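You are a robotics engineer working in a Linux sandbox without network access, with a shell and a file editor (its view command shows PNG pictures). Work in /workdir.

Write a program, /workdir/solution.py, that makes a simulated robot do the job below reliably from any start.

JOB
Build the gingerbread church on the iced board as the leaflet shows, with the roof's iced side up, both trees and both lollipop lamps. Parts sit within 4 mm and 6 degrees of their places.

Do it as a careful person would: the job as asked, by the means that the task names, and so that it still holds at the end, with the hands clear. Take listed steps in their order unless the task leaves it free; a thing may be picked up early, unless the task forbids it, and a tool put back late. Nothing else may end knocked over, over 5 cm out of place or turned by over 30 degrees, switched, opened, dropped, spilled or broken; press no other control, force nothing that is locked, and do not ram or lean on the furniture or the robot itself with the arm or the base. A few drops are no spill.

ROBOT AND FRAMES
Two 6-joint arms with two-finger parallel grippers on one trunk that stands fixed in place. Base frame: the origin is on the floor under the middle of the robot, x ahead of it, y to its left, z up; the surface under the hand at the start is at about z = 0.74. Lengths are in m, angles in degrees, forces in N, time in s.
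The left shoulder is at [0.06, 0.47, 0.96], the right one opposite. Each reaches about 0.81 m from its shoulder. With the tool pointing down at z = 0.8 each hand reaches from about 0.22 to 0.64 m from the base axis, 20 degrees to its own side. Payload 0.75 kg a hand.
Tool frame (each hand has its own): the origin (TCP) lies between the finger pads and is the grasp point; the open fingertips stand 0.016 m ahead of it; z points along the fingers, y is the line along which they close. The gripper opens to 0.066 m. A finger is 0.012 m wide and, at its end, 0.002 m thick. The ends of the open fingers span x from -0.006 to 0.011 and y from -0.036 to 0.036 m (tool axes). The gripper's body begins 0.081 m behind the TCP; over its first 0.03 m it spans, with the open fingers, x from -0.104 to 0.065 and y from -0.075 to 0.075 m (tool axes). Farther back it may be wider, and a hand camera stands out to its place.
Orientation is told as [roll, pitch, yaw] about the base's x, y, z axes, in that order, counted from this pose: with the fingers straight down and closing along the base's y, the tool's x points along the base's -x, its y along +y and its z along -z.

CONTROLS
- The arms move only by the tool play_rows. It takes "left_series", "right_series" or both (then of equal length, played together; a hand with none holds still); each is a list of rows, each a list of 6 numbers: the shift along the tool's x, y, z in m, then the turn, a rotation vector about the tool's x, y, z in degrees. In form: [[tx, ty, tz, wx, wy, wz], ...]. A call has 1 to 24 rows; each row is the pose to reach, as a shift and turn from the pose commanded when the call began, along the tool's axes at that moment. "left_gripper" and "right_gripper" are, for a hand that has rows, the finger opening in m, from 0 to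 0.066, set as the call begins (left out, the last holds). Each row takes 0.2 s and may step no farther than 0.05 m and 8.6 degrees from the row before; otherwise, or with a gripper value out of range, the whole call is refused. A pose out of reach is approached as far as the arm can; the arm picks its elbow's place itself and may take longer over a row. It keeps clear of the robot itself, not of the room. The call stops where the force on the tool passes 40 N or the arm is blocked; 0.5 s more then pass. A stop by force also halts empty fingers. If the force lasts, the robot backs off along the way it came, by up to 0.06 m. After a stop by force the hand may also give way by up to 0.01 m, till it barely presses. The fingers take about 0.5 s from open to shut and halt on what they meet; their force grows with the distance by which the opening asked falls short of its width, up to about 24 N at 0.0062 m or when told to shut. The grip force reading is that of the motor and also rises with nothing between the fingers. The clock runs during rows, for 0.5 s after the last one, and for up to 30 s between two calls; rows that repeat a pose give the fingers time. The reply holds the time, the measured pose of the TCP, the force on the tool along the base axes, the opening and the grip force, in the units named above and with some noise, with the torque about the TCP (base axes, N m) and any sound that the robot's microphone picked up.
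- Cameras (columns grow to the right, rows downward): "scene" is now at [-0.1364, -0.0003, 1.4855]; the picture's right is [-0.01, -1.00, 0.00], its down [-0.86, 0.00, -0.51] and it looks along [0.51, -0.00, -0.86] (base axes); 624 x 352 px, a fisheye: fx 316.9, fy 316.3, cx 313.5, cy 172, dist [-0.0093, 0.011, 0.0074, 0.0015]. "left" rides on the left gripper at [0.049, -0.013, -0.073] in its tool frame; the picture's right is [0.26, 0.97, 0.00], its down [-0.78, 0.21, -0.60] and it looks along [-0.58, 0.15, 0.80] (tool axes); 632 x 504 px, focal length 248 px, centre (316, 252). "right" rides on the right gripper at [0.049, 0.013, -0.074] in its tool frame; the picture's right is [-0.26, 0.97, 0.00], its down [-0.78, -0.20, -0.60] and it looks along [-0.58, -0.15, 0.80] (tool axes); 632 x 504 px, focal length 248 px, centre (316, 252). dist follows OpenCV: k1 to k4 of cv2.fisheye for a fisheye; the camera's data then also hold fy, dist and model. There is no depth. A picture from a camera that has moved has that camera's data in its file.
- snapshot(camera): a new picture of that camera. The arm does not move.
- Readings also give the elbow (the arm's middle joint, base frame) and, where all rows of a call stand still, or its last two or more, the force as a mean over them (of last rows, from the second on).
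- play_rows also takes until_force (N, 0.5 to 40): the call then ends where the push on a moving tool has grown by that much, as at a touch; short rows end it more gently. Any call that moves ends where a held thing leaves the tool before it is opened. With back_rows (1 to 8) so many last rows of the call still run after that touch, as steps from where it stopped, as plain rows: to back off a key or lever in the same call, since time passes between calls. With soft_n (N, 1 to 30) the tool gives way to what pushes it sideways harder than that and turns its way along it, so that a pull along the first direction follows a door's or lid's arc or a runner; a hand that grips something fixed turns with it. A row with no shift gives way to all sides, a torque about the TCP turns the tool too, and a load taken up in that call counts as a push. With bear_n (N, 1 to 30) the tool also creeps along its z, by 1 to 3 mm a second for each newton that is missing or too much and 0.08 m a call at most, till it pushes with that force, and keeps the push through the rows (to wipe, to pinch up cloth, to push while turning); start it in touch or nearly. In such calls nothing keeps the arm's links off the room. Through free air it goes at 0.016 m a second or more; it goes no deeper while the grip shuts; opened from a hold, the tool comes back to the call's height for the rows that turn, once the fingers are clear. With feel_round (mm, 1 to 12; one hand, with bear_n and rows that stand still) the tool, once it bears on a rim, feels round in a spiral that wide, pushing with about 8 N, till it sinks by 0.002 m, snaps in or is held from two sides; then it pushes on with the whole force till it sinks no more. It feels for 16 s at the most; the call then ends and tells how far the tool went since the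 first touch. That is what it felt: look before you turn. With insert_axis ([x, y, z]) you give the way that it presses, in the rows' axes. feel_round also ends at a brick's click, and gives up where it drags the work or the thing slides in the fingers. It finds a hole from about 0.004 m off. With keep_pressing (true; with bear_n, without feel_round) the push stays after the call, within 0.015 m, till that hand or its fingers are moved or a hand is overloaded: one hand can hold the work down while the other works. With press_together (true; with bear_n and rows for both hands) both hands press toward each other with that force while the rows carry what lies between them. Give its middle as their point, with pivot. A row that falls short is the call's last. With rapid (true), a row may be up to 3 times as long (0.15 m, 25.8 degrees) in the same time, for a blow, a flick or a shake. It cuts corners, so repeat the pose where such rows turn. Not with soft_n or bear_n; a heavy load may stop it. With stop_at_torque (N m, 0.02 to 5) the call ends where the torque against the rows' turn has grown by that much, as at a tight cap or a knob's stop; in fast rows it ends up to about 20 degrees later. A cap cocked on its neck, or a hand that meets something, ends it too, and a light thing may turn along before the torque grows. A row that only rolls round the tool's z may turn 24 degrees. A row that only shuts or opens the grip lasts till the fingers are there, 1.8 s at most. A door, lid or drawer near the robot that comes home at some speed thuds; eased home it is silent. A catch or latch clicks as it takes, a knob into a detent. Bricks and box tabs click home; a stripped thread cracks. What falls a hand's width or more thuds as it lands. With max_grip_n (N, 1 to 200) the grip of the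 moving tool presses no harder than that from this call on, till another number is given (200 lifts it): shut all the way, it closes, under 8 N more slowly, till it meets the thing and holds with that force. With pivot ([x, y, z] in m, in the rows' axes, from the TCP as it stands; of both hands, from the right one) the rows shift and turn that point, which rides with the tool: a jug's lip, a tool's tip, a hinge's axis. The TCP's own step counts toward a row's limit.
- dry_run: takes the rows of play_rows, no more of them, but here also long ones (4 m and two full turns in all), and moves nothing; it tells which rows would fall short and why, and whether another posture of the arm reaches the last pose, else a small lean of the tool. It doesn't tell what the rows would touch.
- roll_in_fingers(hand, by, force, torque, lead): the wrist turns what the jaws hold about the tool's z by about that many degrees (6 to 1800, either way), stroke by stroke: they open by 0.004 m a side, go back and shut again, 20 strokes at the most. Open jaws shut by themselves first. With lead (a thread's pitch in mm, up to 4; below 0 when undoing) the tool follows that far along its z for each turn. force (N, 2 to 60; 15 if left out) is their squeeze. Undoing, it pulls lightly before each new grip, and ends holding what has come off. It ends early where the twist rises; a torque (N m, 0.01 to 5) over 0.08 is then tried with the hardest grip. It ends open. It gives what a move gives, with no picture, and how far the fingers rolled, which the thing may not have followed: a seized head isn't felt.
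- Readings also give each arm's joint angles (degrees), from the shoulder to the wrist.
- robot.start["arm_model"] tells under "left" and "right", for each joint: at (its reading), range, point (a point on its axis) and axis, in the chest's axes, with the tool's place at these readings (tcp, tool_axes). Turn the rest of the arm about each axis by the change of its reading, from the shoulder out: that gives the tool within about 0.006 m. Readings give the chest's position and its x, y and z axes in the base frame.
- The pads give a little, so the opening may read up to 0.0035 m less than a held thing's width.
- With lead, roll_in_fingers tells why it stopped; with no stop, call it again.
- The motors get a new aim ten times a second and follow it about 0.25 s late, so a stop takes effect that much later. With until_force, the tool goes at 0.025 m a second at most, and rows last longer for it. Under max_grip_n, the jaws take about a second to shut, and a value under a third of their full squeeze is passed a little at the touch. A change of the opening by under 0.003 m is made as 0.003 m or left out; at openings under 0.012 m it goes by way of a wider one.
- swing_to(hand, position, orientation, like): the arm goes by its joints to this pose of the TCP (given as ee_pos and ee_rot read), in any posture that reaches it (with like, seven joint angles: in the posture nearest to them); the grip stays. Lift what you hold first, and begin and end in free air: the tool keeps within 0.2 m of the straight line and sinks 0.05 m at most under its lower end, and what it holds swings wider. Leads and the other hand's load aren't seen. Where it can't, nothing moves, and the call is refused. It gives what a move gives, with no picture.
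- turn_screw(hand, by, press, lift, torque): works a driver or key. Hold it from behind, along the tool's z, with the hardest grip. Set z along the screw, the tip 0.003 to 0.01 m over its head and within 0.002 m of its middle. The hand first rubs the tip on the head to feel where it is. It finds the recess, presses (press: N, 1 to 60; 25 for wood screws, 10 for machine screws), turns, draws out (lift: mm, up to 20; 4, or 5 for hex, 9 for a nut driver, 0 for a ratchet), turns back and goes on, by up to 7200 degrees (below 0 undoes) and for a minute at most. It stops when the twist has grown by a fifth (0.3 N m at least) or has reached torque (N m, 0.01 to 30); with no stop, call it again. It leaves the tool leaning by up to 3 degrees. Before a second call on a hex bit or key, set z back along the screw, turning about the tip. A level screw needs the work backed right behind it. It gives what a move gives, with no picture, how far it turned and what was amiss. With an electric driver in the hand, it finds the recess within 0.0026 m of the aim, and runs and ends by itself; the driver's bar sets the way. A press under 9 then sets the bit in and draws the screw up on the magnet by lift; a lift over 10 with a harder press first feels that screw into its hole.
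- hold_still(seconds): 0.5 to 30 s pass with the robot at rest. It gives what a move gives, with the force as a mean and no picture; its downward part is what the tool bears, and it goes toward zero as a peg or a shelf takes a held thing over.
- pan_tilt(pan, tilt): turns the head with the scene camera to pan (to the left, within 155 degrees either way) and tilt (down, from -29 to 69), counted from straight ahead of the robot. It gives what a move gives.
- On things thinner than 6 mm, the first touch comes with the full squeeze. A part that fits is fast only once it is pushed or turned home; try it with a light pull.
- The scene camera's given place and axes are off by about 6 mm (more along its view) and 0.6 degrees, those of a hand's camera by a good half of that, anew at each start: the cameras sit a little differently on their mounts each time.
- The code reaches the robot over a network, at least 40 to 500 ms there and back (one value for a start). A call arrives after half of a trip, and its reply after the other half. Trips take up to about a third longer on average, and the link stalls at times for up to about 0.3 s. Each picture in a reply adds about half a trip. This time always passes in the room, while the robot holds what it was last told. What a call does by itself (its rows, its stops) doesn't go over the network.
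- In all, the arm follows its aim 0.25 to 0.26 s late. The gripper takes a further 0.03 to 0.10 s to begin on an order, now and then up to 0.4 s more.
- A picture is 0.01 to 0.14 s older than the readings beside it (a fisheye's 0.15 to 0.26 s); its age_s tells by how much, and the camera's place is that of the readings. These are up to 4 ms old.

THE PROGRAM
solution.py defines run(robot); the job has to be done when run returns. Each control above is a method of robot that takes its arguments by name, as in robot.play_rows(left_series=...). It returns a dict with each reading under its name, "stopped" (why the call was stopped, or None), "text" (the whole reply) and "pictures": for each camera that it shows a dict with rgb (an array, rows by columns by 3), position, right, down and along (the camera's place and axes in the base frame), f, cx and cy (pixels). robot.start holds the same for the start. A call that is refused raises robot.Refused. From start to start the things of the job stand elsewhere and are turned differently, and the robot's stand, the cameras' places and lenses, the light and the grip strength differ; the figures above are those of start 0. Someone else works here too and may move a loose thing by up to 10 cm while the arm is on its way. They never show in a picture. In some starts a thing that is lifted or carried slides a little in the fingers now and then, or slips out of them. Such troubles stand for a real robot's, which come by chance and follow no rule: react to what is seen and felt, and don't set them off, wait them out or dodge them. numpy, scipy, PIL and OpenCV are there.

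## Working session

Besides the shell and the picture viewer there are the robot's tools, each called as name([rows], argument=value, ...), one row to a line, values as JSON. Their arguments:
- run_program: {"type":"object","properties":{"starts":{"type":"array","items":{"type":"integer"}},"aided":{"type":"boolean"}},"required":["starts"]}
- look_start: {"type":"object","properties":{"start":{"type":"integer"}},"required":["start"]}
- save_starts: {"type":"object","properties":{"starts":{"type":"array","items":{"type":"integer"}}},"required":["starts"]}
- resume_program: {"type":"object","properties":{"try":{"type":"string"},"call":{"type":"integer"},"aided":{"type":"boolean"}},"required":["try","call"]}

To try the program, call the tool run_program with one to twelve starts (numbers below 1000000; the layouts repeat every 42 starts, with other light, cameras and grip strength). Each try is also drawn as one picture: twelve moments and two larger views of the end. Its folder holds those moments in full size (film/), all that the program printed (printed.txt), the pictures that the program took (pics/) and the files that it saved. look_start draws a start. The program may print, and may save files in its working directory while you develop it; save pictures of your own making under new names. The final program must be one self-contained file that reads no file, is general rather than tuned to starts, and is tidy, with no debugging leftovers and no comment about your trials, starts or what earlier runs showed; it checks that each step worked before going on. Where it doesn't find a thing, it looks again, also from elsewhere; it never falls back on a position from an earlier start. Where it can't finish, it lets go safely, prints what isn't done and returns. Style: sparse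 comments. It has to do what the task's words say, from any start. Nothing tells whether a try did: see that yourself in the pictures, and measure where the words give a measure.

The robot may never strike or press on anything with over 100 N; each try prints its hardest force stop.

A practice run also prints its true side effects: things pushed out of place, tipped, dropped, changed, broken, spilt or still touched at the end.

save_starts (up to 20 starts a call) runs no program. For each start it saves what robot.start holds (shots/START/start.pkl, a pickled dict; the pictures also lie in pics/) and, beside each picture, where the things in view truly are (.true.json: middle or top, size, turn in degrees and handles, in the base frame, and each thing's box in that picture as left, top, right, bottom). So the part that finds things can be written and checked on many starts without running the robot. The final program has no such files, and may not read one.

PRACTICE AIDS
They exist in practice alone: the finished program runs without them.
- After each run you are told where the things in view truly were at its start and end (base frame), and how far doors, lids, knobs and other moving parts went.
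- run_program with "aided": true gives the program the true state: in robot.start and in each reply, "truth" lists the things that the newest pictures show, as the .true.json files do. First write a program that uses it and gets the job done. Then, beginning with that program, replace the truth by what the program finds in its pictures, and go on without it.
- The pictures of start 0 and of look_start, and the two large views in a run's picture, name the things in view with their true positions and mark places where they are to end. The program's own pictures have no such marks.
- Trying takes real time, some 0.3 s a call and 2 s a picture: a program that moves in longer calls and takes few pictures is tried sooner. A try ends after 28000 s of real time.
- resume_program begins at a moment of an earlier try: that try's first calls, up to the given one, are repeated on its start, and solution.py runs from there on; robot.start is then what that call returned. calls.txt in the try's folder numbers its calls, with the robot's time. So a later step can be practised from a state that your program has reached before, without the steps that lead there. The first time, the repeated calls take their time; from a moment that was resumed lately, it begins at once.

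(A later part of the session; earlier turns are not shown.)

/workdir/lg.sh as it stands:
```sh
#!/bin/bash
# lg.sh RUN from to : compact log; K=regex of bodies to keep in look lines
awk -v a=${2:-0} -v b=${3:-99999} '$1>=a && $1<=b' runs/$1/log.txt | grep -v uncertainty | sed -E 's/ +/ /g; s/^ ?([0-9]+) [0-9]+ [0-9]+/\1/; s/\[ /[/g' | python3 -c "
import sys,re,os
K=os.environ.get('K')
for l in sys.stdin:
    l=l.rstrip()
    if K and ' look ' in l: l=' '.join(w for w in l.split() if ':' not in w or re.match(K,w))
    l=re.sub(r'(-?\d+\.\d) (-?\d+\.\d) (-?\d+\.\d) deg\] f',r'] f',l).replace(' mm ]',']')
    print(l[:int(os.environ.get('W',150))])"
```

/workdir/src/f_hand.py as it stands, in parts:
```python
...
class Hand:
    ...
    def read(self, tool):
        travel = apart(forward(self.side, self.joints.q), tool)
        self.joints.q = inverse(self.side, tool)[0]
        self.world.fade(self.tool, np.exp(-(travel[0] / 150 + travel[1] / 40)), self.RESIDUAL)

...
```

```bash
cd /workdir && cat src/b_shapes.py
```

```text
# ---------------------------------------------------------------- the kit (mm; plates stand on their origin, along x)

def mirrored(half):
    return half + [(-x, z) for x, z in half[::-1] if x]


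def cookie(half, hue=BROWN):
    return Shape().plate(mirrored(half), 5.85, hue).done()


TIERS = [(25.9, 0), (25.9, 9.5), (18, 26), (21.8, 26), (13.4, 44), (16.4, 44)]
GABLE_U, NAVE_U, TOWER_U, AXIS_V = (-8.9, 101.1), 46.1, -73.9, 31.3
TREE_U, LAMP_U, FRONT_V = (21.1, 99.1), (-108.9, -50.9), -66.7
RACK_PITCH = (0, 66, 134, 200)
BOARD_SLAB = Shape().box((280, 215, 10), BLUE, shift(z=-10)).done()


def board_shape():
    s = Shape()
    s.solids += BOARD_SLAB.solids
    channels = [(shift(u, AXIS_V) @ turn('z', 90), np.arange(-4, 5) * 7.08, 66.7) for u in GABLE_U]
    channels += [(shift(TOWER_U + u, AXIS_V) @ turn('z', 90), np.arange(-1.5, 2) * 6.9, 37.75) for u in (-20, 20)]
    channels += [(shift(u, FRONT_V), (-18.3, -10.7, 10.7, 18.3), 29.7) for u in TREE_U]
    for (at, beads, stop), e in itertools.product(channels, (1, -1)):
        s.bead((3.1, 5.15, 6), WHITE, at @ shift(e * stop, 0, 1.9))
        for x in beads:
            s.bead((4.67, 3.14, 6.1), WHITE, at @ shift(x, e * 6.6, 1.7))
    for u in LAMP_U:
        s.lathe([(9, 0), (9, 12.7), (4, 12.7)], WHITE, shift(u, FRONT_V))
    return s.done()


def tray_shape(x0, x1, y0, y1, racks, holders, cradles=()):
    s = Shape().box((x1 - x0, y1 - y0, 8), WOOD, shift((x0 + x1) / 2, (y0 + y1) / 2, -8))
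    s.samples = []
    for (x, y, height), e in itertools.product(racks, (1, -1)):
        s.box((44.5, 5.6, height), WOOD, shift(x, y + e * 6.6), step=3)
    for x, y, radius, height in holders:
        s.lathe([(radius, 0), (radius, height), (4, height)], WOOD, shift(x, y))
    for x, y in cradles:
        s.box((8, 24, 12), WOOD, shift(x, y), step=30)
    return s.done()


def roof_shape():
    s, middle = Shape().plate(mirrored([(72.9, 0), (72.9, 73.9)]), 5.85, BROWN), np.array([0, -3.6, 36.95])
    for e in (1, -1):
        s.add_piping(middle + (-69, 0, e * 32.9), middle + (69, 0, e * 32.9), 28, BROWN)
        s.add_piping(middle + (e * 69, 0, -32.9), middle + (e * 69, 0, 32.9), 16, BROWN)
        for x, z in itertools.product(np.arange(-3, 4), np.arange(-1.5, 2)):
            s.add_piping(*(middle + (18 * (x + t), 0, 16.5 * (z + e * t)) for t in (-0.5, 0.5)), 2, BROWN)
    return s.done()


def cap_shape():
    s = Shape().box((58, 58, 5), BROWN).box((32, 32, 6), BROWN, shift(z=-6))
    a = np.linspace(-45, 225, 19) * DEG
    s.lathe(np.c_[23.5 + 3.3 * np.cos(a), 8.3 + 4.7 * np.sin(a)], WHITE, solid=False)
    for k in range(12):
        corners = list(itertools.product((-2.2, 2.2), (-6, 6), (5, 11)))
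        s.add_solid(np.r_[np.eye(3), -np.eye(3)], corners, WHITE, turn('z', 30 * k) @ shift(23.2))
    return s.done()


SHAPES = {
    'gable': cookie([(63, 0), (63, 61.7), (60.5, 64.2), (54.3, 57.6), (43.7, 68), (43.7, 33.6), (36.3, 33.6), (36.3, 75.5),
                     (0, 111.8)]),
    'nave wall': cookie([(51.3, 0), (51.3, 34.5), (58.7, 34.5), (58.7, 0), (69.9, 0), (69.9, 65.8)]),
    'lower tower wall': cookie([(33.9, 0), (33.9, 124.9), (23.7, 124.9), (23.7, 62), (16.3, 62), (16.3, 124.9)]),
    'upper tower wall': cookie([(16.3, 0), (16.3, 63), (23.7, 63), (23.7, 0), (33.9, 0), (33.9, 124.9)]),
    'roof panel': roof_shape(),
    'lower tree half': cookie(TIERS + [(8, 61.7), (3.7, 61.7), (3.7, 33.6)], GREEN),
    'upper tree half': cookie([(3.7, 34.5), (3.7, 0)] + TIERS + [(0, 73.7)], GREEN),
    'cap': cap_shape(),
    'candy cane': Shape().lathe([(0, -65), (5.9, -65), (5.9, 65), (0, 65)], RED).done(),
    'spire': Shape().lathe([(0, 0), (19.6, 0), (19.6, 12.5), (8.8, 67.5)], WAFFLE)
                    .lathe([(0, 67.5), (8.5, 67.5), (8.5, 80.5), (4, 80.5)], WHITE).done(),
    'cross': Shape().plate(mirrored([(4.1, 0), (4.1, 19.3), (13.8, 19.3), (13.8, 27.6), (4.1, 27.6), (4.1, 37.7)]), 6.3,
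                           YELLOW, step=1.5)
                    .lathe([(0.8, -12.5), (2, -10), (2, 0)], YELLOW, step=1.5).done(),
    'lollipop': Shape().lathe([(0, 0), (2.05, 0), (2.05, 48)], WHITE)
                       .lathe([(0, 48), (4.9, 48), (8.9, 52), (8.9, 64), (4, 69), (0, 69)], YELLOW, step=1.5).done(),
    'board': board_shape(),
    'left tray': tray_shape(-247, 79.6, -30, 230, [(0, y, 11.3) for y in RACK_PITCH] + [(-170, y, 11.3) for y in (134, 200)],
                            [(-210, 0, 10, 20), (-145, 0, 10, 20)], [(-215, 66), (-125, 66)]),
    'right tray': tray_shape(-280, 44.6, -230, 30, [(x, -y, h) for y in RACK_PITCH for x, h in ((0, 20.3), (-115, 11.4))],
                             [(-230, -185, 9.5, 12)]),
}


# ---------------------------------------------------------------- the robot (mm; sections z, x0, x1, y0, y1)

FINGER = [(-76, -20, 20, 5, 29), (-52, -28, 31, 5, 29), (-40, -25, 22, 3, 27), (0, -8, 12, 0, 9), (15.7, -1.5, 8.5, 0, 2.6)]
PALM = [[(-112, -23, 23, -77, 77), (-73, -23, 23, -77, 77)], [(-96, 23, 66, -17, 17), (-76, 23, 66, -17, 17)],
        [(-140, -116, -20, -32, 32), (-90, -104, -20, -28, 28)], [(-205, -32, 32, -32, 32), (-112, -50, 36, -34, 34)]]


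def robot_part(*stacks):
    """A shape with a skin of points (x, y, z, padding) for clearance checks, denser toward the fingertips."""
    s, skin = Shape(), []
    for sections in stacks:
        s.taper(sections, BLACK)
        z, table = sections[-1][0], np.array(sections, float)
        while z >= sections[0][0]:
            gap = 4.5 if -12 < z < 20 else 9 if -70 < z < 20 else 20
            x0, x1, y0, y1 = (np.interp(z, table[:, 0], table[:, k]) for k in range(1, 5))
            xs, ys = (np.linspace(a, b, int(np.ceil((b - a) / gap)) + 1) for a, b in ((x0, x1), (y0, y1)))
            skin += [(x, y, z, 0.45 * (gap - 4.5)) for x in xs for y in ys if x in (x0, x1) or y in (y0, y1) or z == table[-1, 0]]
            z -= gap
    s.done().skin = np.array(skin) * MM
    return s


def link_part(start, end, radius):
    s = Shape().taper([(p[1], p[0] - radius, p[0] + radius, -radius, radius) for p in (start, end)], BLACK).done()
    s.skin = np.array([(x, 0, z, 1.25 * radius) for x, z in np.linspace(start, end, 9)]) * MM
    return s


FINGERS = robot_part(FINGER), robot_part([(z, x0, x1, -y1, -y0) for z, x0, x1, y0, y1 in FINGER])
PALM_SHAPE, UPPER_ARM_SHAPE, FOREARM_SHAPE = robot_part(*PALM), link_part((0, 0), (10, 320), 32), link_part((0, -10), (0, 315), 30)


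def gripper(tool, opening):
    return [(PALM_SHAPE, tool), (FINGERS[0], tool @ shift(y=opening / 2)), (FINGERS[1], tool @ shift(y=-opening / 2))]


@functools.cache
def gripper_skin(opening):
    return np.concatenate([placed_skin(s.skin, T) for s, T in gripper(EYE, opening)])
```

```bash
cd /workdir && cat > te.py <<'EOF'
"""True end offsets in the board frame, fitted from the truth lines of the logs."""
import re,glob,numpy as np,ast,sys
np.set_printoptions(suppress=True,precision=1,linewidth=220)
NOM={'gable':[(-8.9,31.3),(101.1,31.3)],'nave wall':[(46.1,71.3),(46.1,-8.7)],'tower wall':[(-53.9,31.3),(-93.9,31.3),(-73.9,51.3),(-73.9,11.3)],
     'tree half':[(21.1,-66.7),(99.1,-66.7)],'board':[(0,0)],'cap':[(-73.9,31.3)],'stick':[(46.1,31.3)],'lollipop':[(-108.9,-66.7),(-50.9,-66.7)],'panel':[(46.1,60.9),(46.1,1.7)],
     'cone':[(-73.9,31.3)],'spire':[(-73.9,31.3)],'cross':[(-73.9,31.3)]}
for f in sorted(sum((glob.glob('runs/%s_start*/log.txt'%r) for r in sys.argv[1:]),[])):
    t=open(f).read()
    items={}
    for m in re.findall(r'truth \w+ (\[.*\])',t):
        for d in ast.literal_eval(m): items[(d['name'],tuple(d['centre']))]=d
    est={int(k):np.array([float(x) for x in a.split()]) for k,a,b in re.findall(r'final (\d+) .*?\[(.*?) mm (.*?) deg\]',t)}
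    b=[d for d in items.values() if 'board' in d['name']]
    if not b or len(est)<14: continue
    b=b[0]; c=np.array(b['centre'][:2])*1000; a=np.radians(b['yaw'])
    for it in range(3):
        R=np.array([[np.cos(a),-np.sin(a)],[np.sin(a),np.cos(a)]]); rows=[]
        for d in items.values():
            key=next((k for k in NOM if d['name'].endswith(k)),None)
            if not key: print('?',d['name']); continue
            p=(np.array(d['centre'][:2])*1000-c)@R; n=min(NOM[key],key=lambda n:np.hypot(*(p-n)))
            rows.append((key,np.array(n),p-n,d))
        use=[(n,e,w) for k,n,e,d in rows for w in [{'board':2,'gable':1,'tree half':.7}.get(k,0)] if w and np.hypot(*e)<5]
        A=np.array([np.array(r)*w for n,e,w in use for r in ([1,0,-n[1]],[0,1,n[0]])]+[[0,0,100]]); y=np.array([x*w for n,e,w in use for x in e]+[100*(np.radians(b['yaw'])-a)])
        s=np.linalg.lstsq(A,y,rcond=None)[0]; c=c+R@s[:2]; a+=s[2]
    tw=[e for k,n,e,d in rows if k=='tower wall' and n[0]==-73.9]
    worst=max(rows,key=lambda r:np.hypot(*r[2]))
    print(f[5:-8],'upper walls true',np.mean(tw,0) if tw else '-','est',(est[6]+est[7])[:2]/2,'| cap true',[e for k,n,e,d in rows if k=='cap'],'est',est[10][:2],'spire',est[12][:2],'cross',est[13][:2],
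          '| worst',worst[0],worst[2],'| lamps',[d['tilt'] for k,n,e,d in rows if k=='lollipop'],[ (k,e,d['tilt']) for k,n,e,d in rows if k in('cone','spire','cross')])
EOF
python3 te.py 038 050 051 061 04*
```

```text
038_start2 upper walls true [-1.1 -1.1] est [-1.1  0. ] | cap true [] est [-1.8 -0.5] spire [-2.2 -0.5] cross [-2.2  0.3] | worst tower wall [-2.1 -1.6] | lamps [0, 2] []
038_start30 upper walls true [ 1.4 -0.1] est [1.4 2. ] | cap true [array([-0.1, -1.6])] est [0.3 0.2] spire [-0.1  1.2] cross [-0.3  1.5] | worst lollipop [-91.1  -0. ] | lamps [83, 83] [('cone', array([-0.1, -0.6]), 0)]
038_start4 upper walls true [-0.9 -0.8] est [0.3 1.6] | cap true [array([-0.4,  0.2])] est [0.9 1.7] spire [-0.1  0.9] cross [-0.7  0.1] | worst lollipop [ 2.2 -3.3] | lamps [0, 5] []
038_start5 upper walls true [ 0.6 -3.4] est [ 1.1 -1.5] | cap true [] est [ 2.1 -1.5] spire [ 1.2 -2.8] cross [ 0.3 -2.6] | worst lollipop [-4.4 -0.3] | lamps [3, 10] []
038_start6 upper walls true [-1.2  0.9] est [-1.1  2.4] | cap true [array([-0.5,  2.8])] est [-0.3  3.6] spire [0.4 3.6] cross [-0.   3.1] | worst cap [-0.5  2.8] | lamps [2, 3] []
038_start9 upper walls true [ 0. -2.] est [ 1.1 -0.6] | cap true [] est [ 0.9 -1.8] spire [-0.7 -2. ] cross [-0.1 -2. ] | worst lollipop [ 0.8 -3.2] | lamps [4, 0] []
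051_start45 upper walls true [ 0.3 -1.4] est [1.  0.5] | cap true [] est [-0.2 -0.8] spire [-1.  -0.9] cross [-0.7 -1.3] | worst panel [-2.9 -0.8] | lamps [0, 3] []
051_start47 upper walls true [-0.7 -1.9] est [ 0.  -0.7] | cap true [] est [-0.2  0. ] spire [ 0.5 -0.6] cross [ 0.5 -0.8] | worst tower wall [-1.1 -2.4] | lamps [3, 0] []
051_start56 upper walls true [-1.4 -1. ] est [-1.2  0.9] | cap true [] est [-2.   0.8] spire [-1.7 -0. ] cross [-1.5  0. ] | worst lollipop [22.7 29.9] | lamps [0, 84] []
051_start60 upper walls true [-1.2 -0.1] est [-0.3  0.4] | cap true [] est [-0.2  2.2] spire [-1.6  2. ] cross [-1.7  2.6] | worst lollipop [ -56.3 -437.3] | lamps [90, 14] []
051_start80 upper walls true [-0.9 -0.6] est [0.6 1.2] | cap true [] est [1.  1.1] spire [0.2 1.6] cross [-0.3  1.8] | worst lollipop [543.  214.5] | lamps [84, 17] []
051_start81 upper walls true [-0.4 -0.5] est [0.3 1.5] | cap true [array([1.2, 0.4])] est [2.  1.7] spire [2.2 2. ] cross [2.5 2.3] | worst lollipop [ 43.  245.8] | lamps [90] []
061_start52 upper walls true [ 0.6 -1. ] est [1.2 1.1] | cap true [array([1.1, 0.5])] est [1.4 2. ] spire [1.8 1.9] cross [2.4 1.8] | worst tower wall [ 1.3 -1.5] | lamps [1, 0] []
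061_start56 upper walls true [-1.3 -0.7] est [-0.5  0.9] | cap true [] est [0.4 0.5] spire [0.4 0.6] cross [0.7 1.3] | worst tower wall [-2.5 -1.6] | lamps [0, 0] []
061_start60 upper walls true [-0.5  0.1] est [0.1 0.8] | cap true [] est [-0.1 -0.7] spire [-0.6 -1.8] cross [-1.2 -1.9] | worst tree half [ 1.4 -1.9] | lamps [0, 0] []
061_start70 upper walls true [ 0. -0.] est [0.6 1.4] | cap true [] est [-1.4  2.5] spire [-2.2  2.8] cross [-3.   2.7] | worst lollipop [-1.9 -1.6] | lamps [0, 2] []
061_start80 upper walls true [1.3 0.3] est [1.4 2. ] | cap true [] est [1.4 1.8] spire [2.  2.8] cross [2.1 2.6] | worst tower wall [ 2.2 -0.2] | lamps [0, 0] []
061_start81 upper walls true [-0.7 -1. ] est [-0.2  1.4] | cap true [] est [0. 1.] spire [0.8 0.3] cross [ 1.7 -0.5] | worst stick [-3.6 -0.8] | lamps [3, 0] []
061_start89 upper walls true [-0.1 -2.2] est [ 0.  -1.5] | cap true [] est [-1.2 -0.6] spire [-1.1 -0.5] cross [-0.9 -0.9] | worst lollipop [ 1.2 -2.9] | lamps [2, 0] []
061_start95 upper walls true [-0.4 -1.3] est [-0.2 -0.2] | cap true [array([-1.8, -0.7])] est [-1.1  0.8] spire [-0.4 -0.2] cross [ 0.2 -0.8] | worst stick [-2.1 -0.5] | lamps [3, 0] []
```

```bash
cd /workdir && sed -i "s/'board':\[(0,0)\]/'board':[(1.1,1.3)]/" te.py && cat >> te.py <<'EOF'
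    print('      stick',[e for k,n,e,d in rows if k=='stick'],'est u %.1f v %.1f'%(est[11][2],est[11][1]),'| panels',[e for k,n,e,d in sorted(rows,key=lambda r:-r[1][1]) if k=='panel'],'est u %.1f %.1f'%(-est[8][0],est[9][0]))
EOF
python3 te.py 038 051 061 | cut -c1-200
```

```text
038_start2 upper walls true [-0.3  0.1] est [-1.1  0. ] | cap true [] est [-1.8 -0.5] spire [-2.2 -0.5] cross [-2.2  0.3] | worst tower wall [-1.3 -0.4] | lamps [0, 2] []
      stick [array([ 0.7, -1.1])] est u 1.3 v -0.2 | panels [array([-0.5, -0.6]), array([-0.1, -0.5])] est u -1.2 -0.6
038_start30 upper walls true [2.2 1. ] est [1.4 2. ] | cap true [array([ 0.7, -0.5])] est [0.3 0.2] spire [-0.1  1.2] cross [-0.3  1.5] | worst lollipop [-90.6   1.7] | lamps [83, 83] [('cone', array(
      stick [array([2.7, 0.3])] est u 2.3 v -0.1 | panels [array([-0.5, -0.3]), array([-0.1, -0.1])] est u 0.1 -0.4
038_start4 upper walls true [-0.1  0.4] est [0.3 1.6] | cap true [array([0.4, 1.4])] est [0.9 1.7] spire [-0.1  0.9] cross [-0.7  0.1] | worst lollipop [ 2.4 -2. ] | lamps [0, 5] []
      stick [array([0.4, 0.1])] est u 1.4 v 0.7 | panels [array([0.8, 0.7])] est u 1.9 0.8
038_start5 upper walls true [ 1.3 -2.3] est [ 1.1 -1.5] | cap true [] est [ 2.1 -1.5] spire [ 1.2 -2.8] cross [ 0.3 -2.6] | worst lollipop [-4.1  0.8] | lamps [3, 10] []
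      stick [array([-1.5, -0.8])] est u -1.4 v -1.0 | panels [array([-0.1, -0.4]), array([ 3.2, -0.4])] est u -0.4 -1.0
038_start6 upper walls true [-0.5  2. ] est [-1.1  2.4] | cap true [array([0.3, 4. ])] est [-0.3  3.6] spire [0.4 3.6] cross [-0.   3.1] | worst cap [0.3 4. ] | lamps [2, 3] []
      stick [array([2.7, 0.1])] est u 2.5 v 0.4 | panels [array([3.2, 0.4])] est u 1.9 2.2
038_start9 upper walls true [ 0.7 -0.9] est [ 1.1 -0.6] | cap true [] est [ 0.9 -1.8] spire [-0.7 -2. ] cross [-0.1 -2. ] | worst lollipop [ 1.  -2.2] | lamps [4, 0] []
      stick [array([0.7, 0.1])] est u 1.3 v 0.1 | panels [array([ 0.2, -0.3]), array([-0.8, -0.3])] est u 0.2 -0.7
051_start45 upper walls true [ 1.  -0.3] est [1.  0.5] | cap true [] est [-0.2 -0.8] spire [-1.  -0.9] cross [-0.7 -1.3] | worst lollipop [ 2.1 -0.7] | lamps [0, 3] []
      stick [] est u -0.2 v -0.3 | panels [array([-2. , -0.3]), array([ 0.1, -0.1])] est u -1.8 0.2
051_start47 upper walls true [-0.  -0.8] est [ 0.  -0.7] | cap true [] est [-0.2  0. ] spire [ 0.5 -0.6] cross [ 0.5 -0.8] | worst panel [-1.7 -0.2] | lamps [3, 0] []
      stick [array([0.7, 0.1])] est u 0.2 v -0.4 | panels [array([ 0. , -0.4]), array([-1.7, -0.2])] est u 0.0 -1.7
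051_start56 upper walls true [-0.7  0.1] est [-1.2  0.9] | cap true [] est [-2.   0.8] spire [-1.7 -0. ] cross [-1.5  0. ] | worst lollipop [23.1 31.1] | lamps [0, 84] []
      stick [] est u 0.2 v 1.1 | panels [array([0.9, 0.3]), array([0.1, 0.4])] est u 0.4 -0.3
051_start60 upper walls true [-0.4  1.1] est [-0.3  0.4] | cap true [] est [-0.2  2.2] spire [-1.6  2. ] cross [-1.7  2.6] | worst lollipop [ -58.2 -435.6] | lamps [90, 14] []
      stick [] est u -0.7 v -1.1 | panels [array([-0.2, -0. ]), array([ 1.6, -0. ])] est u -0.0 1.1
051_start80 upper walls true [0.  0.6] est [0.6 1.2] | cap true [] est [1.  1.1] spire [0.2 1.6] cross [-0.3  1.8] | worst lollipop [544.5 212.7] | lamps [84, 17] []
      stick [array([-0.5,  0.7])] est u -0.1 v 0.6 | panels [array([0.3, 1.1]), array([0.8, 0.3])] est u 0.6 0.7
051_start81 upper walls true [0.4 0.6] est [0.3 1.5] | cap true [array([1.9, 1.6])] est [2.  1.7] spire [2.2 2. ] cross [2.5 2.3] | worst lollipop [ 44.5 246.6] | lamps [90] []
      stick [array([-4.1,  0.1])] est u -0.4 v -0.4 | panels [array([ 0.8, -0.7]), array([ 1. , -0.5])] est u 1.1 1.6
061_start52 upper walls true [1.4 0.2] est [1.2 1.1] | cap true [array([1.9, 1.7])] est [1.4 2. ] spire [1.8 1.9] cross [2.4 1.8] | worst cap [1.9 1.7] | lamps [1, 0] []
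      stick [array([0.9, 0.1])] est u 0.9 v 0.5 | panels [array([0.8, 0.5]), array([1. , 0.7])] est u 0.9 1.3
061_start56 upper walls true [-0.6  0.5] est [-0.5  0.9] | cap true [] est [0.4 0.5] spire [0.4 0.6] cross [0.7 1.3] | worst tower wall [-1.7 -0.5] | lamps [0, 0] []
      stick [] est u 2.5 v 0.0 | panels [array([-0.1,  0.3]), array([ 1.1, -0.6])] est u 0.2 0.8
061_start60 upper walls true [0.3 1.2] est [0.1 0.8] | cap true [] est [-0.1 -0.7] spire [-0.6 -1.8] cross [-1.2 -1.9] | worst tree half [ 1.7 -1.6] | lamps [0, 0] []
      stick [] est u -0.5 v -0.3 | panels [array([-1.2, -0.4]), array([ 0. , -0.4])] est u -1.7 -0.8
061_start70 upper walls true [0.8 1.1] est [0.6 1.4] | cap true [] est [-1.4  2.5] spire [-2.2  2.8] cross [-3.   2.7] | worst tower wall [2.2 0.6] | lamps [0, 2] []
      stick [array([ 0.3, -0.3])] est u 0.8 v -0.1 | panels [array([0.8, 0.1]), array([0.9, 0.3])] est u 0.5 0.6
061_start80 upper walls true [2.1 1.4] est [1.4 2. ] | cap true [] est [1.4 1.8] spire [2.  2.8] cross [2.1 2.6] | worst tower wall [3.  0.9] | lamps [0, 0] []
      stick [array([2.1, 0.1])] est u 0.8 v 0.8 | panels [array([1. , 0.5]), array([-0.9,  0.7])] est u 0.2 -0.9
061_start81 upper walls true [0.1 0.2] est [-0.2  1.4] | cap true [] est [0. 1.] spire [0.8 0.3] cross [ 1.7 -0.5] | worst stick [-2.9 -0.3] | lamps [3, 0] []
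      stick [array([-2.9, -0.3])] est u -1.4 v -0.6 | panels [array([ 0.1, -1. ]), array([ 1.1, -0.8])] est u 0.6 0.9
061_start89 upper walls true [ 0.6 -1.1] est [ 0.  -1.5] | cap true [] est [-1.2 -0.6] spire [-1.1 -0.5] cross [-0.9 -0.9] | worst lollipop [ 1.5 -1.6] | lamps [2, 0] []
      stick [array([-1.7, -0.6])] est u -1.8 v -0.7 | panels [array([ 1.7, -0.3]), array([ 1.9, -0.2])] est u 1.0 1.2
061_start95 upper walls true [ 0.3 -0.2] est [-0.2 -0.2] | cap true [array([-1.1,  0.5])] est [-1.1  0.8] spire [-0.4 -0.2] cross [ 0.2 -0.8] | worst lollipop [-0.9  1.3] | lamps [3, 0] []
      stick [array([-1.4,  0. ])] est u -1.7 v 0.4 | panels [array([-1. ,  0.6]), array([0.3, 0.2])] est u -1.2 -0.0
```

```bash
cd /workdir && for s in 56 81 89 95 80; do awk '/===== 11/{f=1} /===== 12/{f=0} f' runs/061_start$s/log.txt | grep -E "sink|placed|plan|measure_held" | tail -4 | cut -c1-170; echo; done; for s in 80 52 70; do awk '/===== 4/{f=1} /===== 14/{f=0} f' runs/061_start$s/log.txt | grep -E "placed" | cut -c1-170; echo; done
```

```text
 609  1662 1079 sink part [  1.3   0.0   2.2 mm   0.1  -0.2  -0.0 deg] step 6.5 f [ 0.7 -0.3  2.2] 
 610  1663 1080 sink part [  1.6   0.2   2.0 mm   0.2  -0.3  -0.1 deg] step 1.5 f [ 1.2 -1.   3.1] 
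 618  1694 1122 measure_held candy cane in hand [ -5.9   0.1   7.1 mm  -0.2 120.6   0.8 deg] true-est - (37.7s)
 624  1703 1130 placed 11 candy cane [ -0.9  -0.1   1.2 mm  -0.2  -0.5   0.0 deg] true-est -

 520  1230  823 sink part [ -0.1  -0.2   0.7 mm   0.0  -0.1  -0.1 deg] step 6.8 f [ 0.7 -0.7  2.4] 
 521  1231  823 sink part [  0.2   0.1  -1.1 mm   0.0  -0.1  -0.1 deg] step 1.5 f [-0.7 -0.4  2. ] 
 522  1232  824 sink part [  0.5   0.2  -1.6 mm   0.0  -0.1  -0.1 deg] step 1.5 f [ 1.5 -0.7  2.4] 
 529  1240  832 placed 11 candy cane [  0.0  -0.6  -0.7 mm  -0.4  -0.4   0.0 deg] true-est -

 638  1686 1307 measure_held candy cane in hand [ -9.6  -2.8   7.0 mm -15.6 105.6  10.5 deg] true-est - (27.9s)
 642  1697 1313 sink part [ -0.6   0.2   2.3 mm  -0.1   0.4  -0.0 deg] step 6.6 f [ 0.6 -0.8  5.8] 
 650  1715 1342 measure_held candy cane in hand [-10.5  -3.2   6.9 mm -16.1 107.3  10.0 deg] true-est - (25.0s)
 656  1724 1351 placed 11 candy cane [ -0.4  -1.0  -2.6 mm  -0.2  -0.1   0.0 deg] true-est -

 567  1372  885 sink part [ -1.3  -1.4  -0.8 mm  -0.2   0.0  -0.1 deg] step 6.3 f [-1.6  1.9  1.8] 
 568  1373  886 sink part [ -0.8  -1.3  -0.9 mm  -0.1  -0.1  -0.0 deg] step 1.5 f [-2.   2.5  2.7] 
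 569  1374  887 sink part [  0.0  -1.2  -0.9 mm  -0.1  -0.3  -0.1 deg] step 1.5 f [ 0.3 -1.9  2.1] 
 576  1383  896 placed 11 candy cane [ -0.6  -0.1  -2.2 mm  -0.5   0.1   0.0 deg] true-est -

 546  1328  841 sink part [ -0.6  -0.8   0.7 mm  -0.0   0.0   0.0 deg] step 6.0 f [-1.5 -0.4  2.7] 
 547  1329  842 sink part [ -0.2  -0.3   0.1 mm   0.1  -0.2   0.0 deg] step 1.5 f [ 0.6 -2.3  3.6] 
 548  1330  843 sink part [ -0.2  -0.1  -0.2 mm   0.1  -0.2   0.0 deg] step 1.5 f [ 0.  -0.5  3.7] 
 555  1339  853 placed 11 candy cane [ -0.1  -0.3  -1.0 mm   0.2  -0.4   0.0 deg] true-est -

 253   576  420 placed 4 lower tower wall [ -0.1  -1.3  -0.9 mm  -0.3   0.0  -0.4 deg] true-est [-3.2 -0.2  0.3] tilt 0 yaw 180.0
 305   711  501 placed 5 lower tower wall [  0.1  -0.5  -0.6 mm   0.4  -0.0   0.2 deg] true-est [-3.6  0.  -0.1] tilt 0 yaw 179.0
 359   845  571 placed 6 upper tower wall [  1.0   0.4  -0.5 mm  -0.3   0.4  -0.4 deg] true-est [-3.4 -0.6  0.1] tilt 0 yaw 89.0
 413   979  635 placed 7 upper tower wall [  0.7   0.9  -0.5 mm  -0.1   0.1   0.1 deg] true-est [-2.9 -0.6  0.1] tilt 1 yaw 89.0
 445  1057  687 placed 8 roof panel [  0.4   0.4   1.1 mm   0.1  -0.1  -0.4 deg] true-est [-3.4 -0.4 -0.2] tilt 45 yaw 89.0
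 477  1136  728 placed 9 roof panel [ -1.3   0.8   0.4 mm  -0.2  -0.0   0.0 deg] true-est [-3.8 -0.5  0.7] tilt 45 yaw -90.0
 524  1254  796 placed 10 cap [  0.9   1.6  -0.0 mm  -0.1  -0.0  -0.8 deg] true-est -
 555  1339  853 placed 11 candy cane [ -0.1  -0.3  -1.0 mm   0.2  -0.4   0.0 deg] true-est -
 587  1419  894 placed 12 spire [  2.0   2.3   0.7 mm  -0.0   0.0   0.0 deg] true-est -
 639  1548  958 placed 13 cross [  2.0   1.8   0.1 mm   0.1  -0.1   0.2 deg] true-est -

 276   645  463 placed 4 lower tower wall [ -0.1  -0.9  -0.8 mm  -0.3   0.1  -0.1 deg] true-est [ 4.6 -0.   0.2] tilt 0 yaw -180.0
 329   788  548 placed 5 lower tower wall [  0.3  -0.5  -0.8 mm   0.3  -0.1   0.0 deg] true-est [4.1 0.4 0.5] tilt 0 yaw 180.0
 388   954  622 placed 6 upper tower wall [  0.4   0.3  -0.4 mm  -0.2   0.1   0.5 deg] true-est [4.9 0.2 0.2] tilt 0 yaw 91.0
 451  1130  725 placed 7 upper tower wall [  1.2   0.7   0.7 mm  -0.1  -0.1  -0.4 deg] true-est [ 3.4 -0.4 -0.8] tilt 0 yaw 89.0
 483  1212  771 placed 8 roof panel [ -0.7  -0.2   0.5 mm   0.2  -0.2   0.1 deg] true-est [ 4.8  0.5 -0.1] tilt 45 yaw 90.0
 526  1327  839 placed 9 roof panel [  1.0   0.3   1.2 mm  -0.2  -0.1   0.1 deg] true-est [ 4.   0.3 -0. ] tilt 45 yaw -90.0
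 560  1416  886 placed 10 cap [  1.6   1.7   0.3 mm   0.4  -0.2   0.9 deg] true-est -
 591  1508  953 placed 11 candy cane [ -0.9   0.4   0.7 mm  -0.3   0.1   0.0 deg] true-est -
 629  1608 1012 placed 12 spire [  1.3   1.5   0.8 mm   0.2  -0.2   0.0 deg] true-est -
 684  1751 1102 placed 13 cross [  2.1   1.4   0.2 mm   0.0   0.0   0.1 deg] true-est -

 299   728  534 placed 4 lower tower wall [ -0.2  -0.8  -0.5 mm   0.1  -0.0  -0.0 deg] true-est [ 8.   2.4 -0.2] tilt 0 yaw 3.0
 351   869  607 placed 5 lower tower wall [ -0.3  -0.5  -0.5 mm   0.6   0.4   0.1 deg] true-est [7.2 0.8 0. ] tilt 0 yaw -177.0
 414  1053  716 placed 6 upper tower wall [  1.0   0.0  -0.8 mm  -0.5   0.4  -0.1 deg] true-est [6.8 1.  0.6] tilt 0 yaw 93.0
 483  1254  831 placed 7 upper tower wall [ -0.5   1.9  -0.1 mm   0.5  -0.1  -1.9 deg] true-est [6.6 0.8 0. ] tilt 0 yaw 91.0
 516  1341  875 placed 8 roof panel [ -1.0  -0.4   0.4 mm  -0.2  -0.2  -0.0 deg] true-est [ 7.6  2.1 -0.1] tilt 45 yaw 93.0
 550  1434  934 placed 9 roof panel [ -0.0   0.5   0.7 mm   0.1  -0.0   0.3 deg] true-est [ 7.7  0.8 -0.2] tilt 45 yaw -87.0
 588  1541 1000 placed 10 cap [ -1.2   2.5   0.1 mm   0.0   0.4  -0.9 deg] true-est -
 619  1633 1063 placed 11 candy cane [ -0.6  -0.4   0.5 mm  -0.4   0.2   0.0 deg] true-est -
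 658  1740 1124 placed 12 spire [ -2.4   2.7   0.5 mm   0.0   0.2  -0.1 deg] true-est -
 724  1918 1227 placed 13 cross [ -2.7   2.5   0.2 mm   0.4  -0.2  -0.1 deg] true-est -
```

```bash
cd /workdir && K='FAILED|!!|take|plan|placed|straighten|confirm|lose|measure_held|inspect' W=170 ./lg.sh 061_start89 1030 1335; K='.' W=170 ./lg.sh 061_start56 516 540
```

```text
1030 checkpoint 1030
1030 ===== 18 lollipop
1032 look l
1032 confirm lollipop True true-est [-36.8 4.8 26. ] tilt 0 yaw -90.0
1032 plan NONE
1034 look l
1034 confirm lollipop True true-est [-36.8 4.8 26. ] tilt 0 yaw -90.0
1036 look l
1037 grip l 20 -> 21.1 0.2 N
1038 line l off [0.3 0.2 1.2] f [2.4 0.8 2.5]
1039 line l off [0.1 -0.1 2.5] f [1.7 1.9 9.8]
1040 grip l 4.199999999999999 -> 4.6 3.2 N
1040 take lollipop [-1.3 0.0 -1.2 mm 0.0 -0.2 0.0 deg] (5.7s)
1041 line l off [-0.6 -0.1 -0.3] f [-0.9 -0.5 -4. ]
1043 line l off [0.8 -0.8 -0.7] f [-4.9 -2.9 3.1]
1043 lose lollipop
1045 grip l 7.3 -> 6.9 0.1 N
1046 grip l 20 -> 19.8 0.3 N
1047 line l off [1.0 -0.8 0.1] f [-0.3 -0.9 -3.1]
1050 look l
1050 hunt lollipop [426. 618. 742.] 0.79 [0.18 -0.98 0.12] -
1052 look l
1054 look l
1054 confirm lollipop True true-est - (5.1s)
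1054 search lollipop (10.3s)
1054 put_aside True (37.4s)
1054 plan l [-11. 0. 65.] dir [0.71 -0. -0.71] release [0.0 0.0 4.2 mm 0.0 0.0 150.2 deg] cost 3.5
1056 look l
1057 grip l 34 -> 34.0 0.1 N
1058 line l off [-1.9 -0.6 -1.8] f [-2. -0.3 2.3]
1059 line l off [0.3 -0.3 -0.3] f [-5.1 0.2 3.2]
1060 grip l 0 -> 16.5 4.4 N
1060 take lollipop [0.1 0.0 -0.0 mm 0.0 0.2 0.0 deg] (4.9s)
1061 line l off [0.2 -0.5 -0.3] f [5. 0.4 -3.9]
1061 plan l [-11. 0. 65.] dir [0.71 -0. -0.7 ] release [0.0 0.0 4.2 mm 0.0 0.0 150.0 deg] cost 0.1
1064 look l
1067 look r
1069 look r
1072 look r
1072 measure_held lollipop in hand [-10.7 0.0 65.0 mm -166.0 0.5 -69.1 deg] true-est - (17.2s)
1073 line l off [-1.2 0.3 0.6] f [0.8 0. 1.7] part [0.4 1.6 12.4 mm 0.2 -0.0 -0.0 deg]
1074 look r
1075 line l off [-1.0 0.7 0.2] f [-1.3 0.1 2.6] part [1.2 1.5 12.1 mm 0.2 -0.3 -0.2 deg]
1076 line l off [-1.1 0.6 -0.5] f [-1.2 0.5 2.3] part [0.9 1.5 11.4 mm 0.2 -0.1 -0.2 deg]
1077 line l off [0.2 0.3 0.9] f [2.2 -0.6 1.7] part [0.6 -0.1 12.7 mm -0.0 -0.2 -0.1 deg]
1078 sink part [0.8 0.2 5.6 mm -0.0 -0.2 -0.1 deg] step 6.9 f [2.3 -0.3 2.8]
1079 sink part [0.7 0.4 3.9 mm 0.1 -0.2 -0.1 deg] step 1.5 f [1.7 -1. 1.5]
1080 sink part [0.6 0.5 2.1 mm 0.1 -0.2 -0.1 deg] step 1.5 f [1.6 -0.3 2.3]
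1081 sink part [0.9 0.9 -0.0 mm 0.1 -0.2 -0.1 deg] step 1.5 f [-0.3 0.3 3. ]
1082 sink part [0.9 0.7 -1.0 mm 0.1 -0.2 -0.1 deg] step 1.5 f [0.4 -0.3 1.9]
1083 sink part [0.6 0.8 -2.5 mm 0.1 -0.1 -0.1 deg] step 2.0 f [0.2 0.7 2.3]
1083 peck lollipop 9 through (10.9s)
1084 look r
1086 look r
1088 look r
1094 grip l 21.0 -> 21.5 0.1 N
1095 grip l 27 -> 27.4 0.1 N
1096 line l off [0.1 0.6 1.2] f [-0.1 -0.7 -2.9]
1097 look r
1098 look l
1098 placed 18 lollipop [-0.0 0.5 0.5 mm 2.6 -8.5 -0.9 deg] true-est -
1103 look l
1106 look l
1106 confirm lollipop True true-est - (10.1s)
1109 look l
1110 grip l 34 -> 33.7 0.0 N
1111 line l off [-1.0 0.8 -1.8] f [2.4 -1.3 1.5]
1112 line l off [-0.5 0.4 0.1] f [-6.6 5.9 1.1]
1113 grip l 0 -> 15.5 3.2 N
1113 take lollipop [-1.0 -0.0 0.0 mm -0.0 -0.0 -0.0 deg] (9.0s)
1114 look l
1117 look r
1119 look r
1121 look r
1121 measure_held lollipop in hand [-3.2 1.3 60.0 mm -166.7 27.9 46.9 deg] true-est - (30.1s)
1123 look r
1125 look r
1131 grip l 21.0 -> 20.8 0.1 N
1132 grip l 27 -> 26.7 0.1 N
1133 line l off [-0.6 -0.9 2.1] f [6.2 -4.6 -3. ]
1134 look r
1135 look l
1135 straighten lollipop [0.1 0.1 -0.4 mm 0.2 0.2 -0.9 deg] (72.5s)
1138 checkpoint 1138
1138 ===== 19 lollipop
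1140 look l
1140 confirm lollipop True true-est [1.7 -1. 0. ] tilt 0 yaw -90.0
1140 plan l [-0. 6. 62.] dir [0. -0.5 -0.87] release [-0.0 0.0 4.2 mm -0.0 0.0 -120.1 deg] cost 1.0
1142 look l
1143 grip l 34 -> 34.7 0.0 N
1144 line l off [-0.1 0.7 0.7] f [1.7 0. 2.3]
1145 line l off [0.0 1.0 1.0] f [1.4 0.1 2.7]
1146 grip l 0 -> 16.8 3.4 N
1146 take lollipop [0.3 -0.0 -0.1 mm 0.0 -0.0 0.0 deg] (5.5s)
1147 line l off [-0.1 0.6 0.0] f [-1.7 0.1 -4.4]
1147 plan l [-0. 5. 62.] dir [0. -0.5 -0.87] release [0.0 0.0 4.2 mm -0.0 0.0 -120.0 deg] cost 0.2
1150 look l
1153 look r (4.7s)
1155 look r
1157 look r
1157 measure_held lollipop in hand [0.2 6.1 61.2 mm 110.2 -109.7 30.4 deg] true-est [2.3 -2.4 -1.2] tilt 2 yaw -91.0 (36.4s)
1158 line l off [-0.3 -0.3 -0.3] f [1.9 -0.2 2.4] part [0.3 0.4 11.4 mm -0.2 -0.2 0.1 deg]
1159 look r
1160 line l off [-0.5 -0.0 0.0] f [1.1 -0.5 2.8] part [0.2 1.0 11.8 mm 0.2 0.1 0.3 deg]
1161 line l off [-0.1 0.6 -0.3] f [0. 0.8 2. ] part [1.1 0.6 11.5 mm 0.2 -0.1 0.3 deg]
1162 line l off [-1.1 -0.9 0.6] f [2.8 -1. 2. ] part [-0.8 1.7 12.4 mm 0.2 0.3 -0.2 deg]
1163 line l off [0.1 0.2 0.3] f [1.4 -0.6 0.7] part [0.8 0.2 12.0 mm -0.0 -0.2 0.2 deg]
1164 sink part [-0.2 0.5 5.4 mm 0.0 0.1 -0.0 deg] step 6.5 f [1.9 -1.1 1.7]
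1165 sink part [0.0 0.6 4.4 mm 0.1 0.1 0.0 deg] step 1.5 f [-0.5 -1.2 2. ]
1166 sink part [-0.0 0.4 2.9 mm 0.1 0.1 0.0 deg] step 1.5 f [0.9 -0.3 1.2]
1167 sink part [0.6 0.9 1.0 mm 0.1 0.1 -0.1 deg] step 1.5 f [1. -1.8 1.3]
1168 sink part [1.0 1.4 -0.9 mm 0.2 0.0 -0.1 deg] step 1.5 f [-0.2 0.4 2.7]
1169 sink part [1.0 1.6 -4.2 mm 0.3 -0.0 0.0 deg] step 2.0 f [-1. 1.7 3.7]
1169 peck lollipop 9 through (26.7s)
1170 look r
1172 look r
1174 look r
1176 grip l 21.0 -> 20.8 0.1 N
1177 grip l 27 -> 27.1 0.1 N
1178 line l off [-1.0 -0.5 1.4] f [8.1 -5.1 -2. ]
1179 look r
1180 look l
1180 placed 19 lollipop [-0.2 0.7 0.1 mm 6.3 6.9 -0.1 deg] true-est [2. -1.6 -1.4] tilt 11 yaw -91.0
1186 look l
1189 look l
1189 confirm lollipop True true-est [1.7 -1.7 -0.8] tilt 11 yaw -91.0 (16.8s)
1194 look r
1195 grip r 34 -> 33.0 0.1 N
1196 line r off [0.1 -0.0 -0.9] f [-6.1 -4.7 1.3]
1197 line r off [-0.2 0.5 -0.2] f [-5. -6.7 2.1]
1198 grip r 0 -> 14.5 2.3 N
1198 take lollipop [-1.0 0.0 2.0 mm 0.0 -0.1 -0.0 deg] (12.5s)
1199 look r
1201 look l
1204 look l
1206 look l
1206 measure_held lollipop in hand [2.2 -0.4 60.0 mm 8.0 117.8 -4.7 deg] true-est [0.9 -1.8 -0.6] tilt 12 yaw -90.0 (46.1s)
1206 FAILED in straighten a straight move is out of reach
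1210 checkpoint 1210
1210 ===== 19 lollipop
1210 plan r [2. -0. 60.] dir [0.87 -0.12 -0.47] release [0.0 0.0 4.2 mm -0.0 0.0 0.0 deg] cost 0.2
1213 look r
1215 look l
1217 look l
1217 measure_held lollipop in hand [3.5 -0.4 59.8 mm 8.1 125.4 -5.4 deg] true-est [1.7 -1. -0.9] tilt 8 yaw -90.0 (22.7s)
1218 plan r [3. -0. 60.] dir [0.8 -0.12 -0.58] release [0.0 -0.0 4.2 mm 0.0 0.0 0.0 deg] cost 0.1
1220 look r
1222 look l
1225 look l
1225 measure_held lollipop in hand [3.5 -0.4 59.3 mm 8.1 125.7 -5.1 deg] true-est [1.6 -1.8 -0.9] tilt 1 yaw -90.0 (21.4s)
1226 line r off [0.6 0.3 -0.8] f [-5. -4.6 3.3] part [0.2 -0.4 11.3 mm 0.1 0.0 -0.3 deg]
1227 look l
1228 line r off [1.1 1.1 1.5] f [-3.5 -2.8 2.9] part [1.3 -1.6 13.6 mm -0.4 -0.3 0.1 deg]
1229 line r off [0.4 1.3 0.5] f [-5.2 -4.6 2.8] part [1.4 -0.6 12.6 mm -0.1 -0.2 0.3 deg]
1230 line r off [1.5 1.0 0.7] f [-3.7 -3.9 2.8] part [1.1 -1.9 12.8 mm -0.3 -0.3 -0.3 deg]
1231 line r off [0.0 0.6 0.1] f [-4.9 -5.3 2.2] part [0.5 -0.1 12.2 mm -0.1 0.0 0.3 deg]
1232 sink part [0.4 -0.3 5.5 mm -0.1 0.0 0.2 deg] step 6.6 f [-4.6 -4.4 2.1]
1233 sink part [0.4 -0.2 4.4 mm -0.1 0.0 0.2 deg] step 1.5 f [-4.1 -5. 2.9]
1234 sink part [0.5 -0.1 3.0 mm -0.1 0.0 0.2 deg] step 1.5 f [-4.1 -4.1 3.6]
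1235 sink part [0.4 -0.2 0.9 mm -0.1 0.0 0.2 deg] step 1.5 f [-4.9 -4.9 3.9]
1236 sink part [0.4 -0.5 0.1 mm -0.1 0.0 0.2 deg] step 1.5 f [-4.9 -5.2 3.2]
1237 sink part [0.6 -0.4 -2.3 mm -0.1 0.0 0.3 deg] step 2.0 f [-4.3 -3.6 2.4]
1237 peck lollipop 9 through (24.9s)
1238 look l
1239 look r
1242 look l
1245 look l
1248 look l
1248 measure_held lollipop in hand [3.2 -0.3 59.7 mm 7.7 123.9 -5.6 deg] true-est [1.9 -1.6 -0.9] tilt 2 yaw -90.0 (62.1s)
1250 look l
1252 look l
1257 grip r 21.0 -> 20.5 0.0 N
1258 grip r 27 -> 26.4 0.0 N
1259 line r off [-0.8 1.4 -1.2] f [5.3 4. -3.6]
1260 look l
1261 look r (4.3s)
1261 placed 19 lollipop [0.1 0.2 -0.2 mm 2.2 -8.6 -0.6 deg] true-est [1.4 -1.6 -1. ] tilt 10 yaw -86.0
1266 look l
1266 confirm lollipop True true-est [1.3 -1.9 -0.9] tilt 10 yaw -86.0 (6.7s)
1269 look r
1270 grip r 34 -> 34.7 0.1 N
1271 line r off [-0.2 -0.4 -0.2] f [-6.1 -5.5 2.5]
1272 line r off [-0.4 -0.1 -0.2] f [-5.2 -5.9 2.1]
1273 grip r 0 -> 15.2 3.7 N
1273 take lollipop [-0.4 -0.0 0.9 mm 0.0 0.1 0.0 deg] (13.5s)
1274 look r
1276 look l
1279 look l
1281 look l
1281 measure_held lollipop in hand [2.1 -0.6 58.9 mm 26.0 146.3 -7.9 deg] true-est [1. -2.5 -0.9] tilt 8 yaw -83.0 (52.8s)
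1283 look l
1285 look l
1291 grip r 21.0 -> 20.8 0.0 N
1292 grip r 27 -> 26.7 0.1 N
1293 line r off [-0.2 0.5 -0.4] f [5.5 7.9 -2.6]
1294 look l
1295 look r
1295 straighten lollipop [0.1 -0.2 -0.3 mm 1.5 -3.6 0.2 deg] (131.5s)
1300 look l
1300 confirm lollipop True true-est [1.9 -1.4 -1.3] tilt 4 yaw -87.0 (6.2s)
1304 look r
1305 grip r 34 -> 34.7 0.1 N
1306 line r off [-0.7 0.6 0.2] f [-4.7 -5.4 2.8]
1307 line r off [-0.7 -0.2 0.1] f [-5. -5.4 3. ]
1308 grip r 0 -> 13.9 3.1 N
1308 take lollipop [-0.1 0.0 0.9 mm -0.0 0.0 -0.0 deg] (15.2s)
1309 look r
1311 look l
1314 look l
1316 look l
1316 measure_held lollipop in hand [6.5 -1.6 60.5 mm 15.5 123.1 -8.1 deg] true-est [1. -1.3 -1.5] tilt 8 yaw -88.0 (55.8s)
1318 look l
1320 look l
1322 grip r 21.0 -> 20.8 0.0 N
1323 grip r 27 -> 26.7 0.1 N
1324 line r off [-0.6 1.2 -0.6] f [4.9 6.3 -4.7]
1325 look l
1326 look r
1326 straighten lollipop [-0.5 -0.4 -0.2 mm 1.8 1.1 0.5 deg] (107.6s)
1331 look l
1331 confirm lollipop True true-est [1.5 -1.5 -1.4] tilt 2 yaw -88.0 (6.2s)
1331 inspect done (6.4s)
1332 final 0 gable [-0.5 -0.0 -0.4 mm -0.2 0.0 0.2 deg] miss 0.15
1332 final 1 gable [-0.2 -0.1 -0.6 mm -0.3 0.1 0.2 deg] miss 0.17
1332 final 2 nave wall [-0.4 0.1 -0.2 mm -0.4 -0.0 -0.2 deg] miss 0.15
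1332 final 3 nave wall [-0.6 -0.5 -0.1 mm 0.2 0.1 -0.5 deg] miss 0.20
1332 final 4 lower tower wall [-0.6 0.3 -0.2 mm 0.1 -0.0 0.6 deg] miss 0.17
1332 final 5 lower tower wall [-0.6 0.5 0.0 mm 0.0 -0.1 0.4 deg] miss 0.21
1332 final 6 upper tower wall [-0.6 -1.8 -0.1 mm -0.3 0.1 0.1 deg] miss 0.39
1332 final 7 upper tower wall [0.6 -1.2 -0.2 mm -0.0 -0.0 0.1 deg] miss 0.34
1332 final 8 roof panel [-1.0 0.6 0.8 mm -0.4 -0.1 0.1 deg] miss 0.38
1332 final 9 roof panel [1.2 0.3 0.3 mm 0.1 -0.0 0.2 deg] miss 0.32
1332 final 10 cap [-1.2 -0.6 -0.2 mm -0.1 -0.9 2.0 deg] miss 0.36
1332 final 11 candy cane [-0.5 -0.7 -1.8 mm -0.2 0.1 0.0 deg] miss 0.50
1332 final 12 spire [-1.1 -0.5 0.3 mm -0.2 0.2 -0.0 deg] miss 0.27
1332 final 13 cross [-0.9 -0.9 -0.2 mm -0.4 -0.0 0.8 deg] miss 0.31
1332 final 14 lower tree half [-0.0 -0.2 -0.2 mm -0.0 -0.0 0.1 deg] miss 0.07
1332 final 15 lower tree half [-0.3 -0.7 -0.3 mm -0.1 -0.2 -0.3 deg] miss 0.22
1332 final 16 upper tree half [-0.9 -0.1 -0.6 mm -0.4 0.2 -0.1 deg] miss 0.25
1332 final 17 upper tree half [-0.5 0.9 -0.6 mm -0.7 -0.0 -0.9 deg] miss 0.38
1332 final 18 lollipop [0.6 -0.1 -0.4 mm 0.1 0.4 4.2 deg] miss 0.24
1332 final 19 lollipop [-0.3 -0.5 -0.2 mm 1.8 1.6 -0.0 deg] miss 0.43
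1333 truth scene [{'name': 'iced cake board', 'centre': [0.36, 0.137, 0.751], 'size': [0.28, 0.215, 0.023], 'yaw': 93.0, 'tilt': 0, 'foot_top_z': [0.74, 0.763]}, {'name':
1334 truth left [{'name': 'iced cake board', 'centre': [0.36, 0.137, 0.751], 'size': [0.28, 0.215, 0.023], 'yaw': 93.0, 'tilt': 0, 'foot_top_z': [0.74, 0.763]}, {'name': 
1335 truth right [{'name': 'iced cake board', 'centre': [0.36, 0.137, 0.751], 'size': [0.28, 0.215, 0.023], 'yaw': 93.0, 'tilt': 0, 'foot_top_z': [0.74, 0.763]}, {'name':
1335 end [array([0.05, -0.13, -0.05, 0.55, 1.22, -2.18]), array([-0.04, -0.37, 0.01, 0.78, 0.16, 4.53])]
516 checkpoint 516
516 ===== 10 cap
518 look r ritr2:63/353 nawa4:61/82 ga6:70/87 ropa7:80/132 ropa8:74/231 lotrha15:71/83 uptrha16:78/51 uptrha17:75/101 ca19:68/151 sp20:74/72
518 confirm cap True true-est -
518 plan r [-0. 6. 13.] dir [0. -0.26 -0.97] release [0.0 0.0 0.0 mm 0.0 0.0 -90.0 deg] cost 1.0
520 look r bo0:56/130 ritr2:51/460 lotrha14:68/82 lotrha15:72/143 cr18:71/27 ca19:3/196 sp20:80/111
521 grip r 66 -> 66.1 0.1 N
522 line r off [0.5 0.5 0.2] f [1.4 -1.5 2.1]
523 line r off [1.3 -0.2 -0.2] f [1. 0.6 2.4]
524 grip r 0 -> 0.6 0.0 N
526 grip r 66 -> 65.8 0.1 N
527 line r off [0.5 -0.2 0.7] f [-0.5 -0.2 -4.8]
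527 FAILED in close_on the fingers missed the cap
527 FAILED in take the fingers missed the cap
527 FAILED in carry the fingers missed the cap
531 look r bo0:69/91 ga6:66/18 cr18:76/11 ca19:4/209 sp20:77/107 (5.5s)
533 look r bo0:71/70 ritr2:71/18 nawa4:51/74 ga6:69/18 ropa8:53/11 lotrha14:71/58 ca19:4/190
535 look r bo0:67/208 nawa4:55/88 ga6:70/58 ropa8:38/112 ca19:5/212 sp20:80/65
535 confirm cap False true-est - (19.3s)
535 lose cap
535 checkpoint 535
535 ===== 10 cap
538 look r bo0:60/199 ritr2:70/104 nawa4:59/38 ga6:78/44 ropa8:71/53 lotrha14:77/119 lotrha15:77/117 cr18:64/29 sp20:77/79
538 hunt cap [349. -268. 756.] 0.78 [0.02 -0. 1. ] -
540 look r bo0:64/114 ritr2:75/29 ga6:82/29 lotrha15:72/20 uptrha16:62/70 ca19:63/251 sp20:69/92
540 confirm cap True true-est -
540 search cap (9.4s)
540 plan r [-6. 0. 13.] dir [0.26 -0. -0.97] release [0.0 0.0 0.0 mm -0.0 0.0 -180.0 deg] cost 2.1
```

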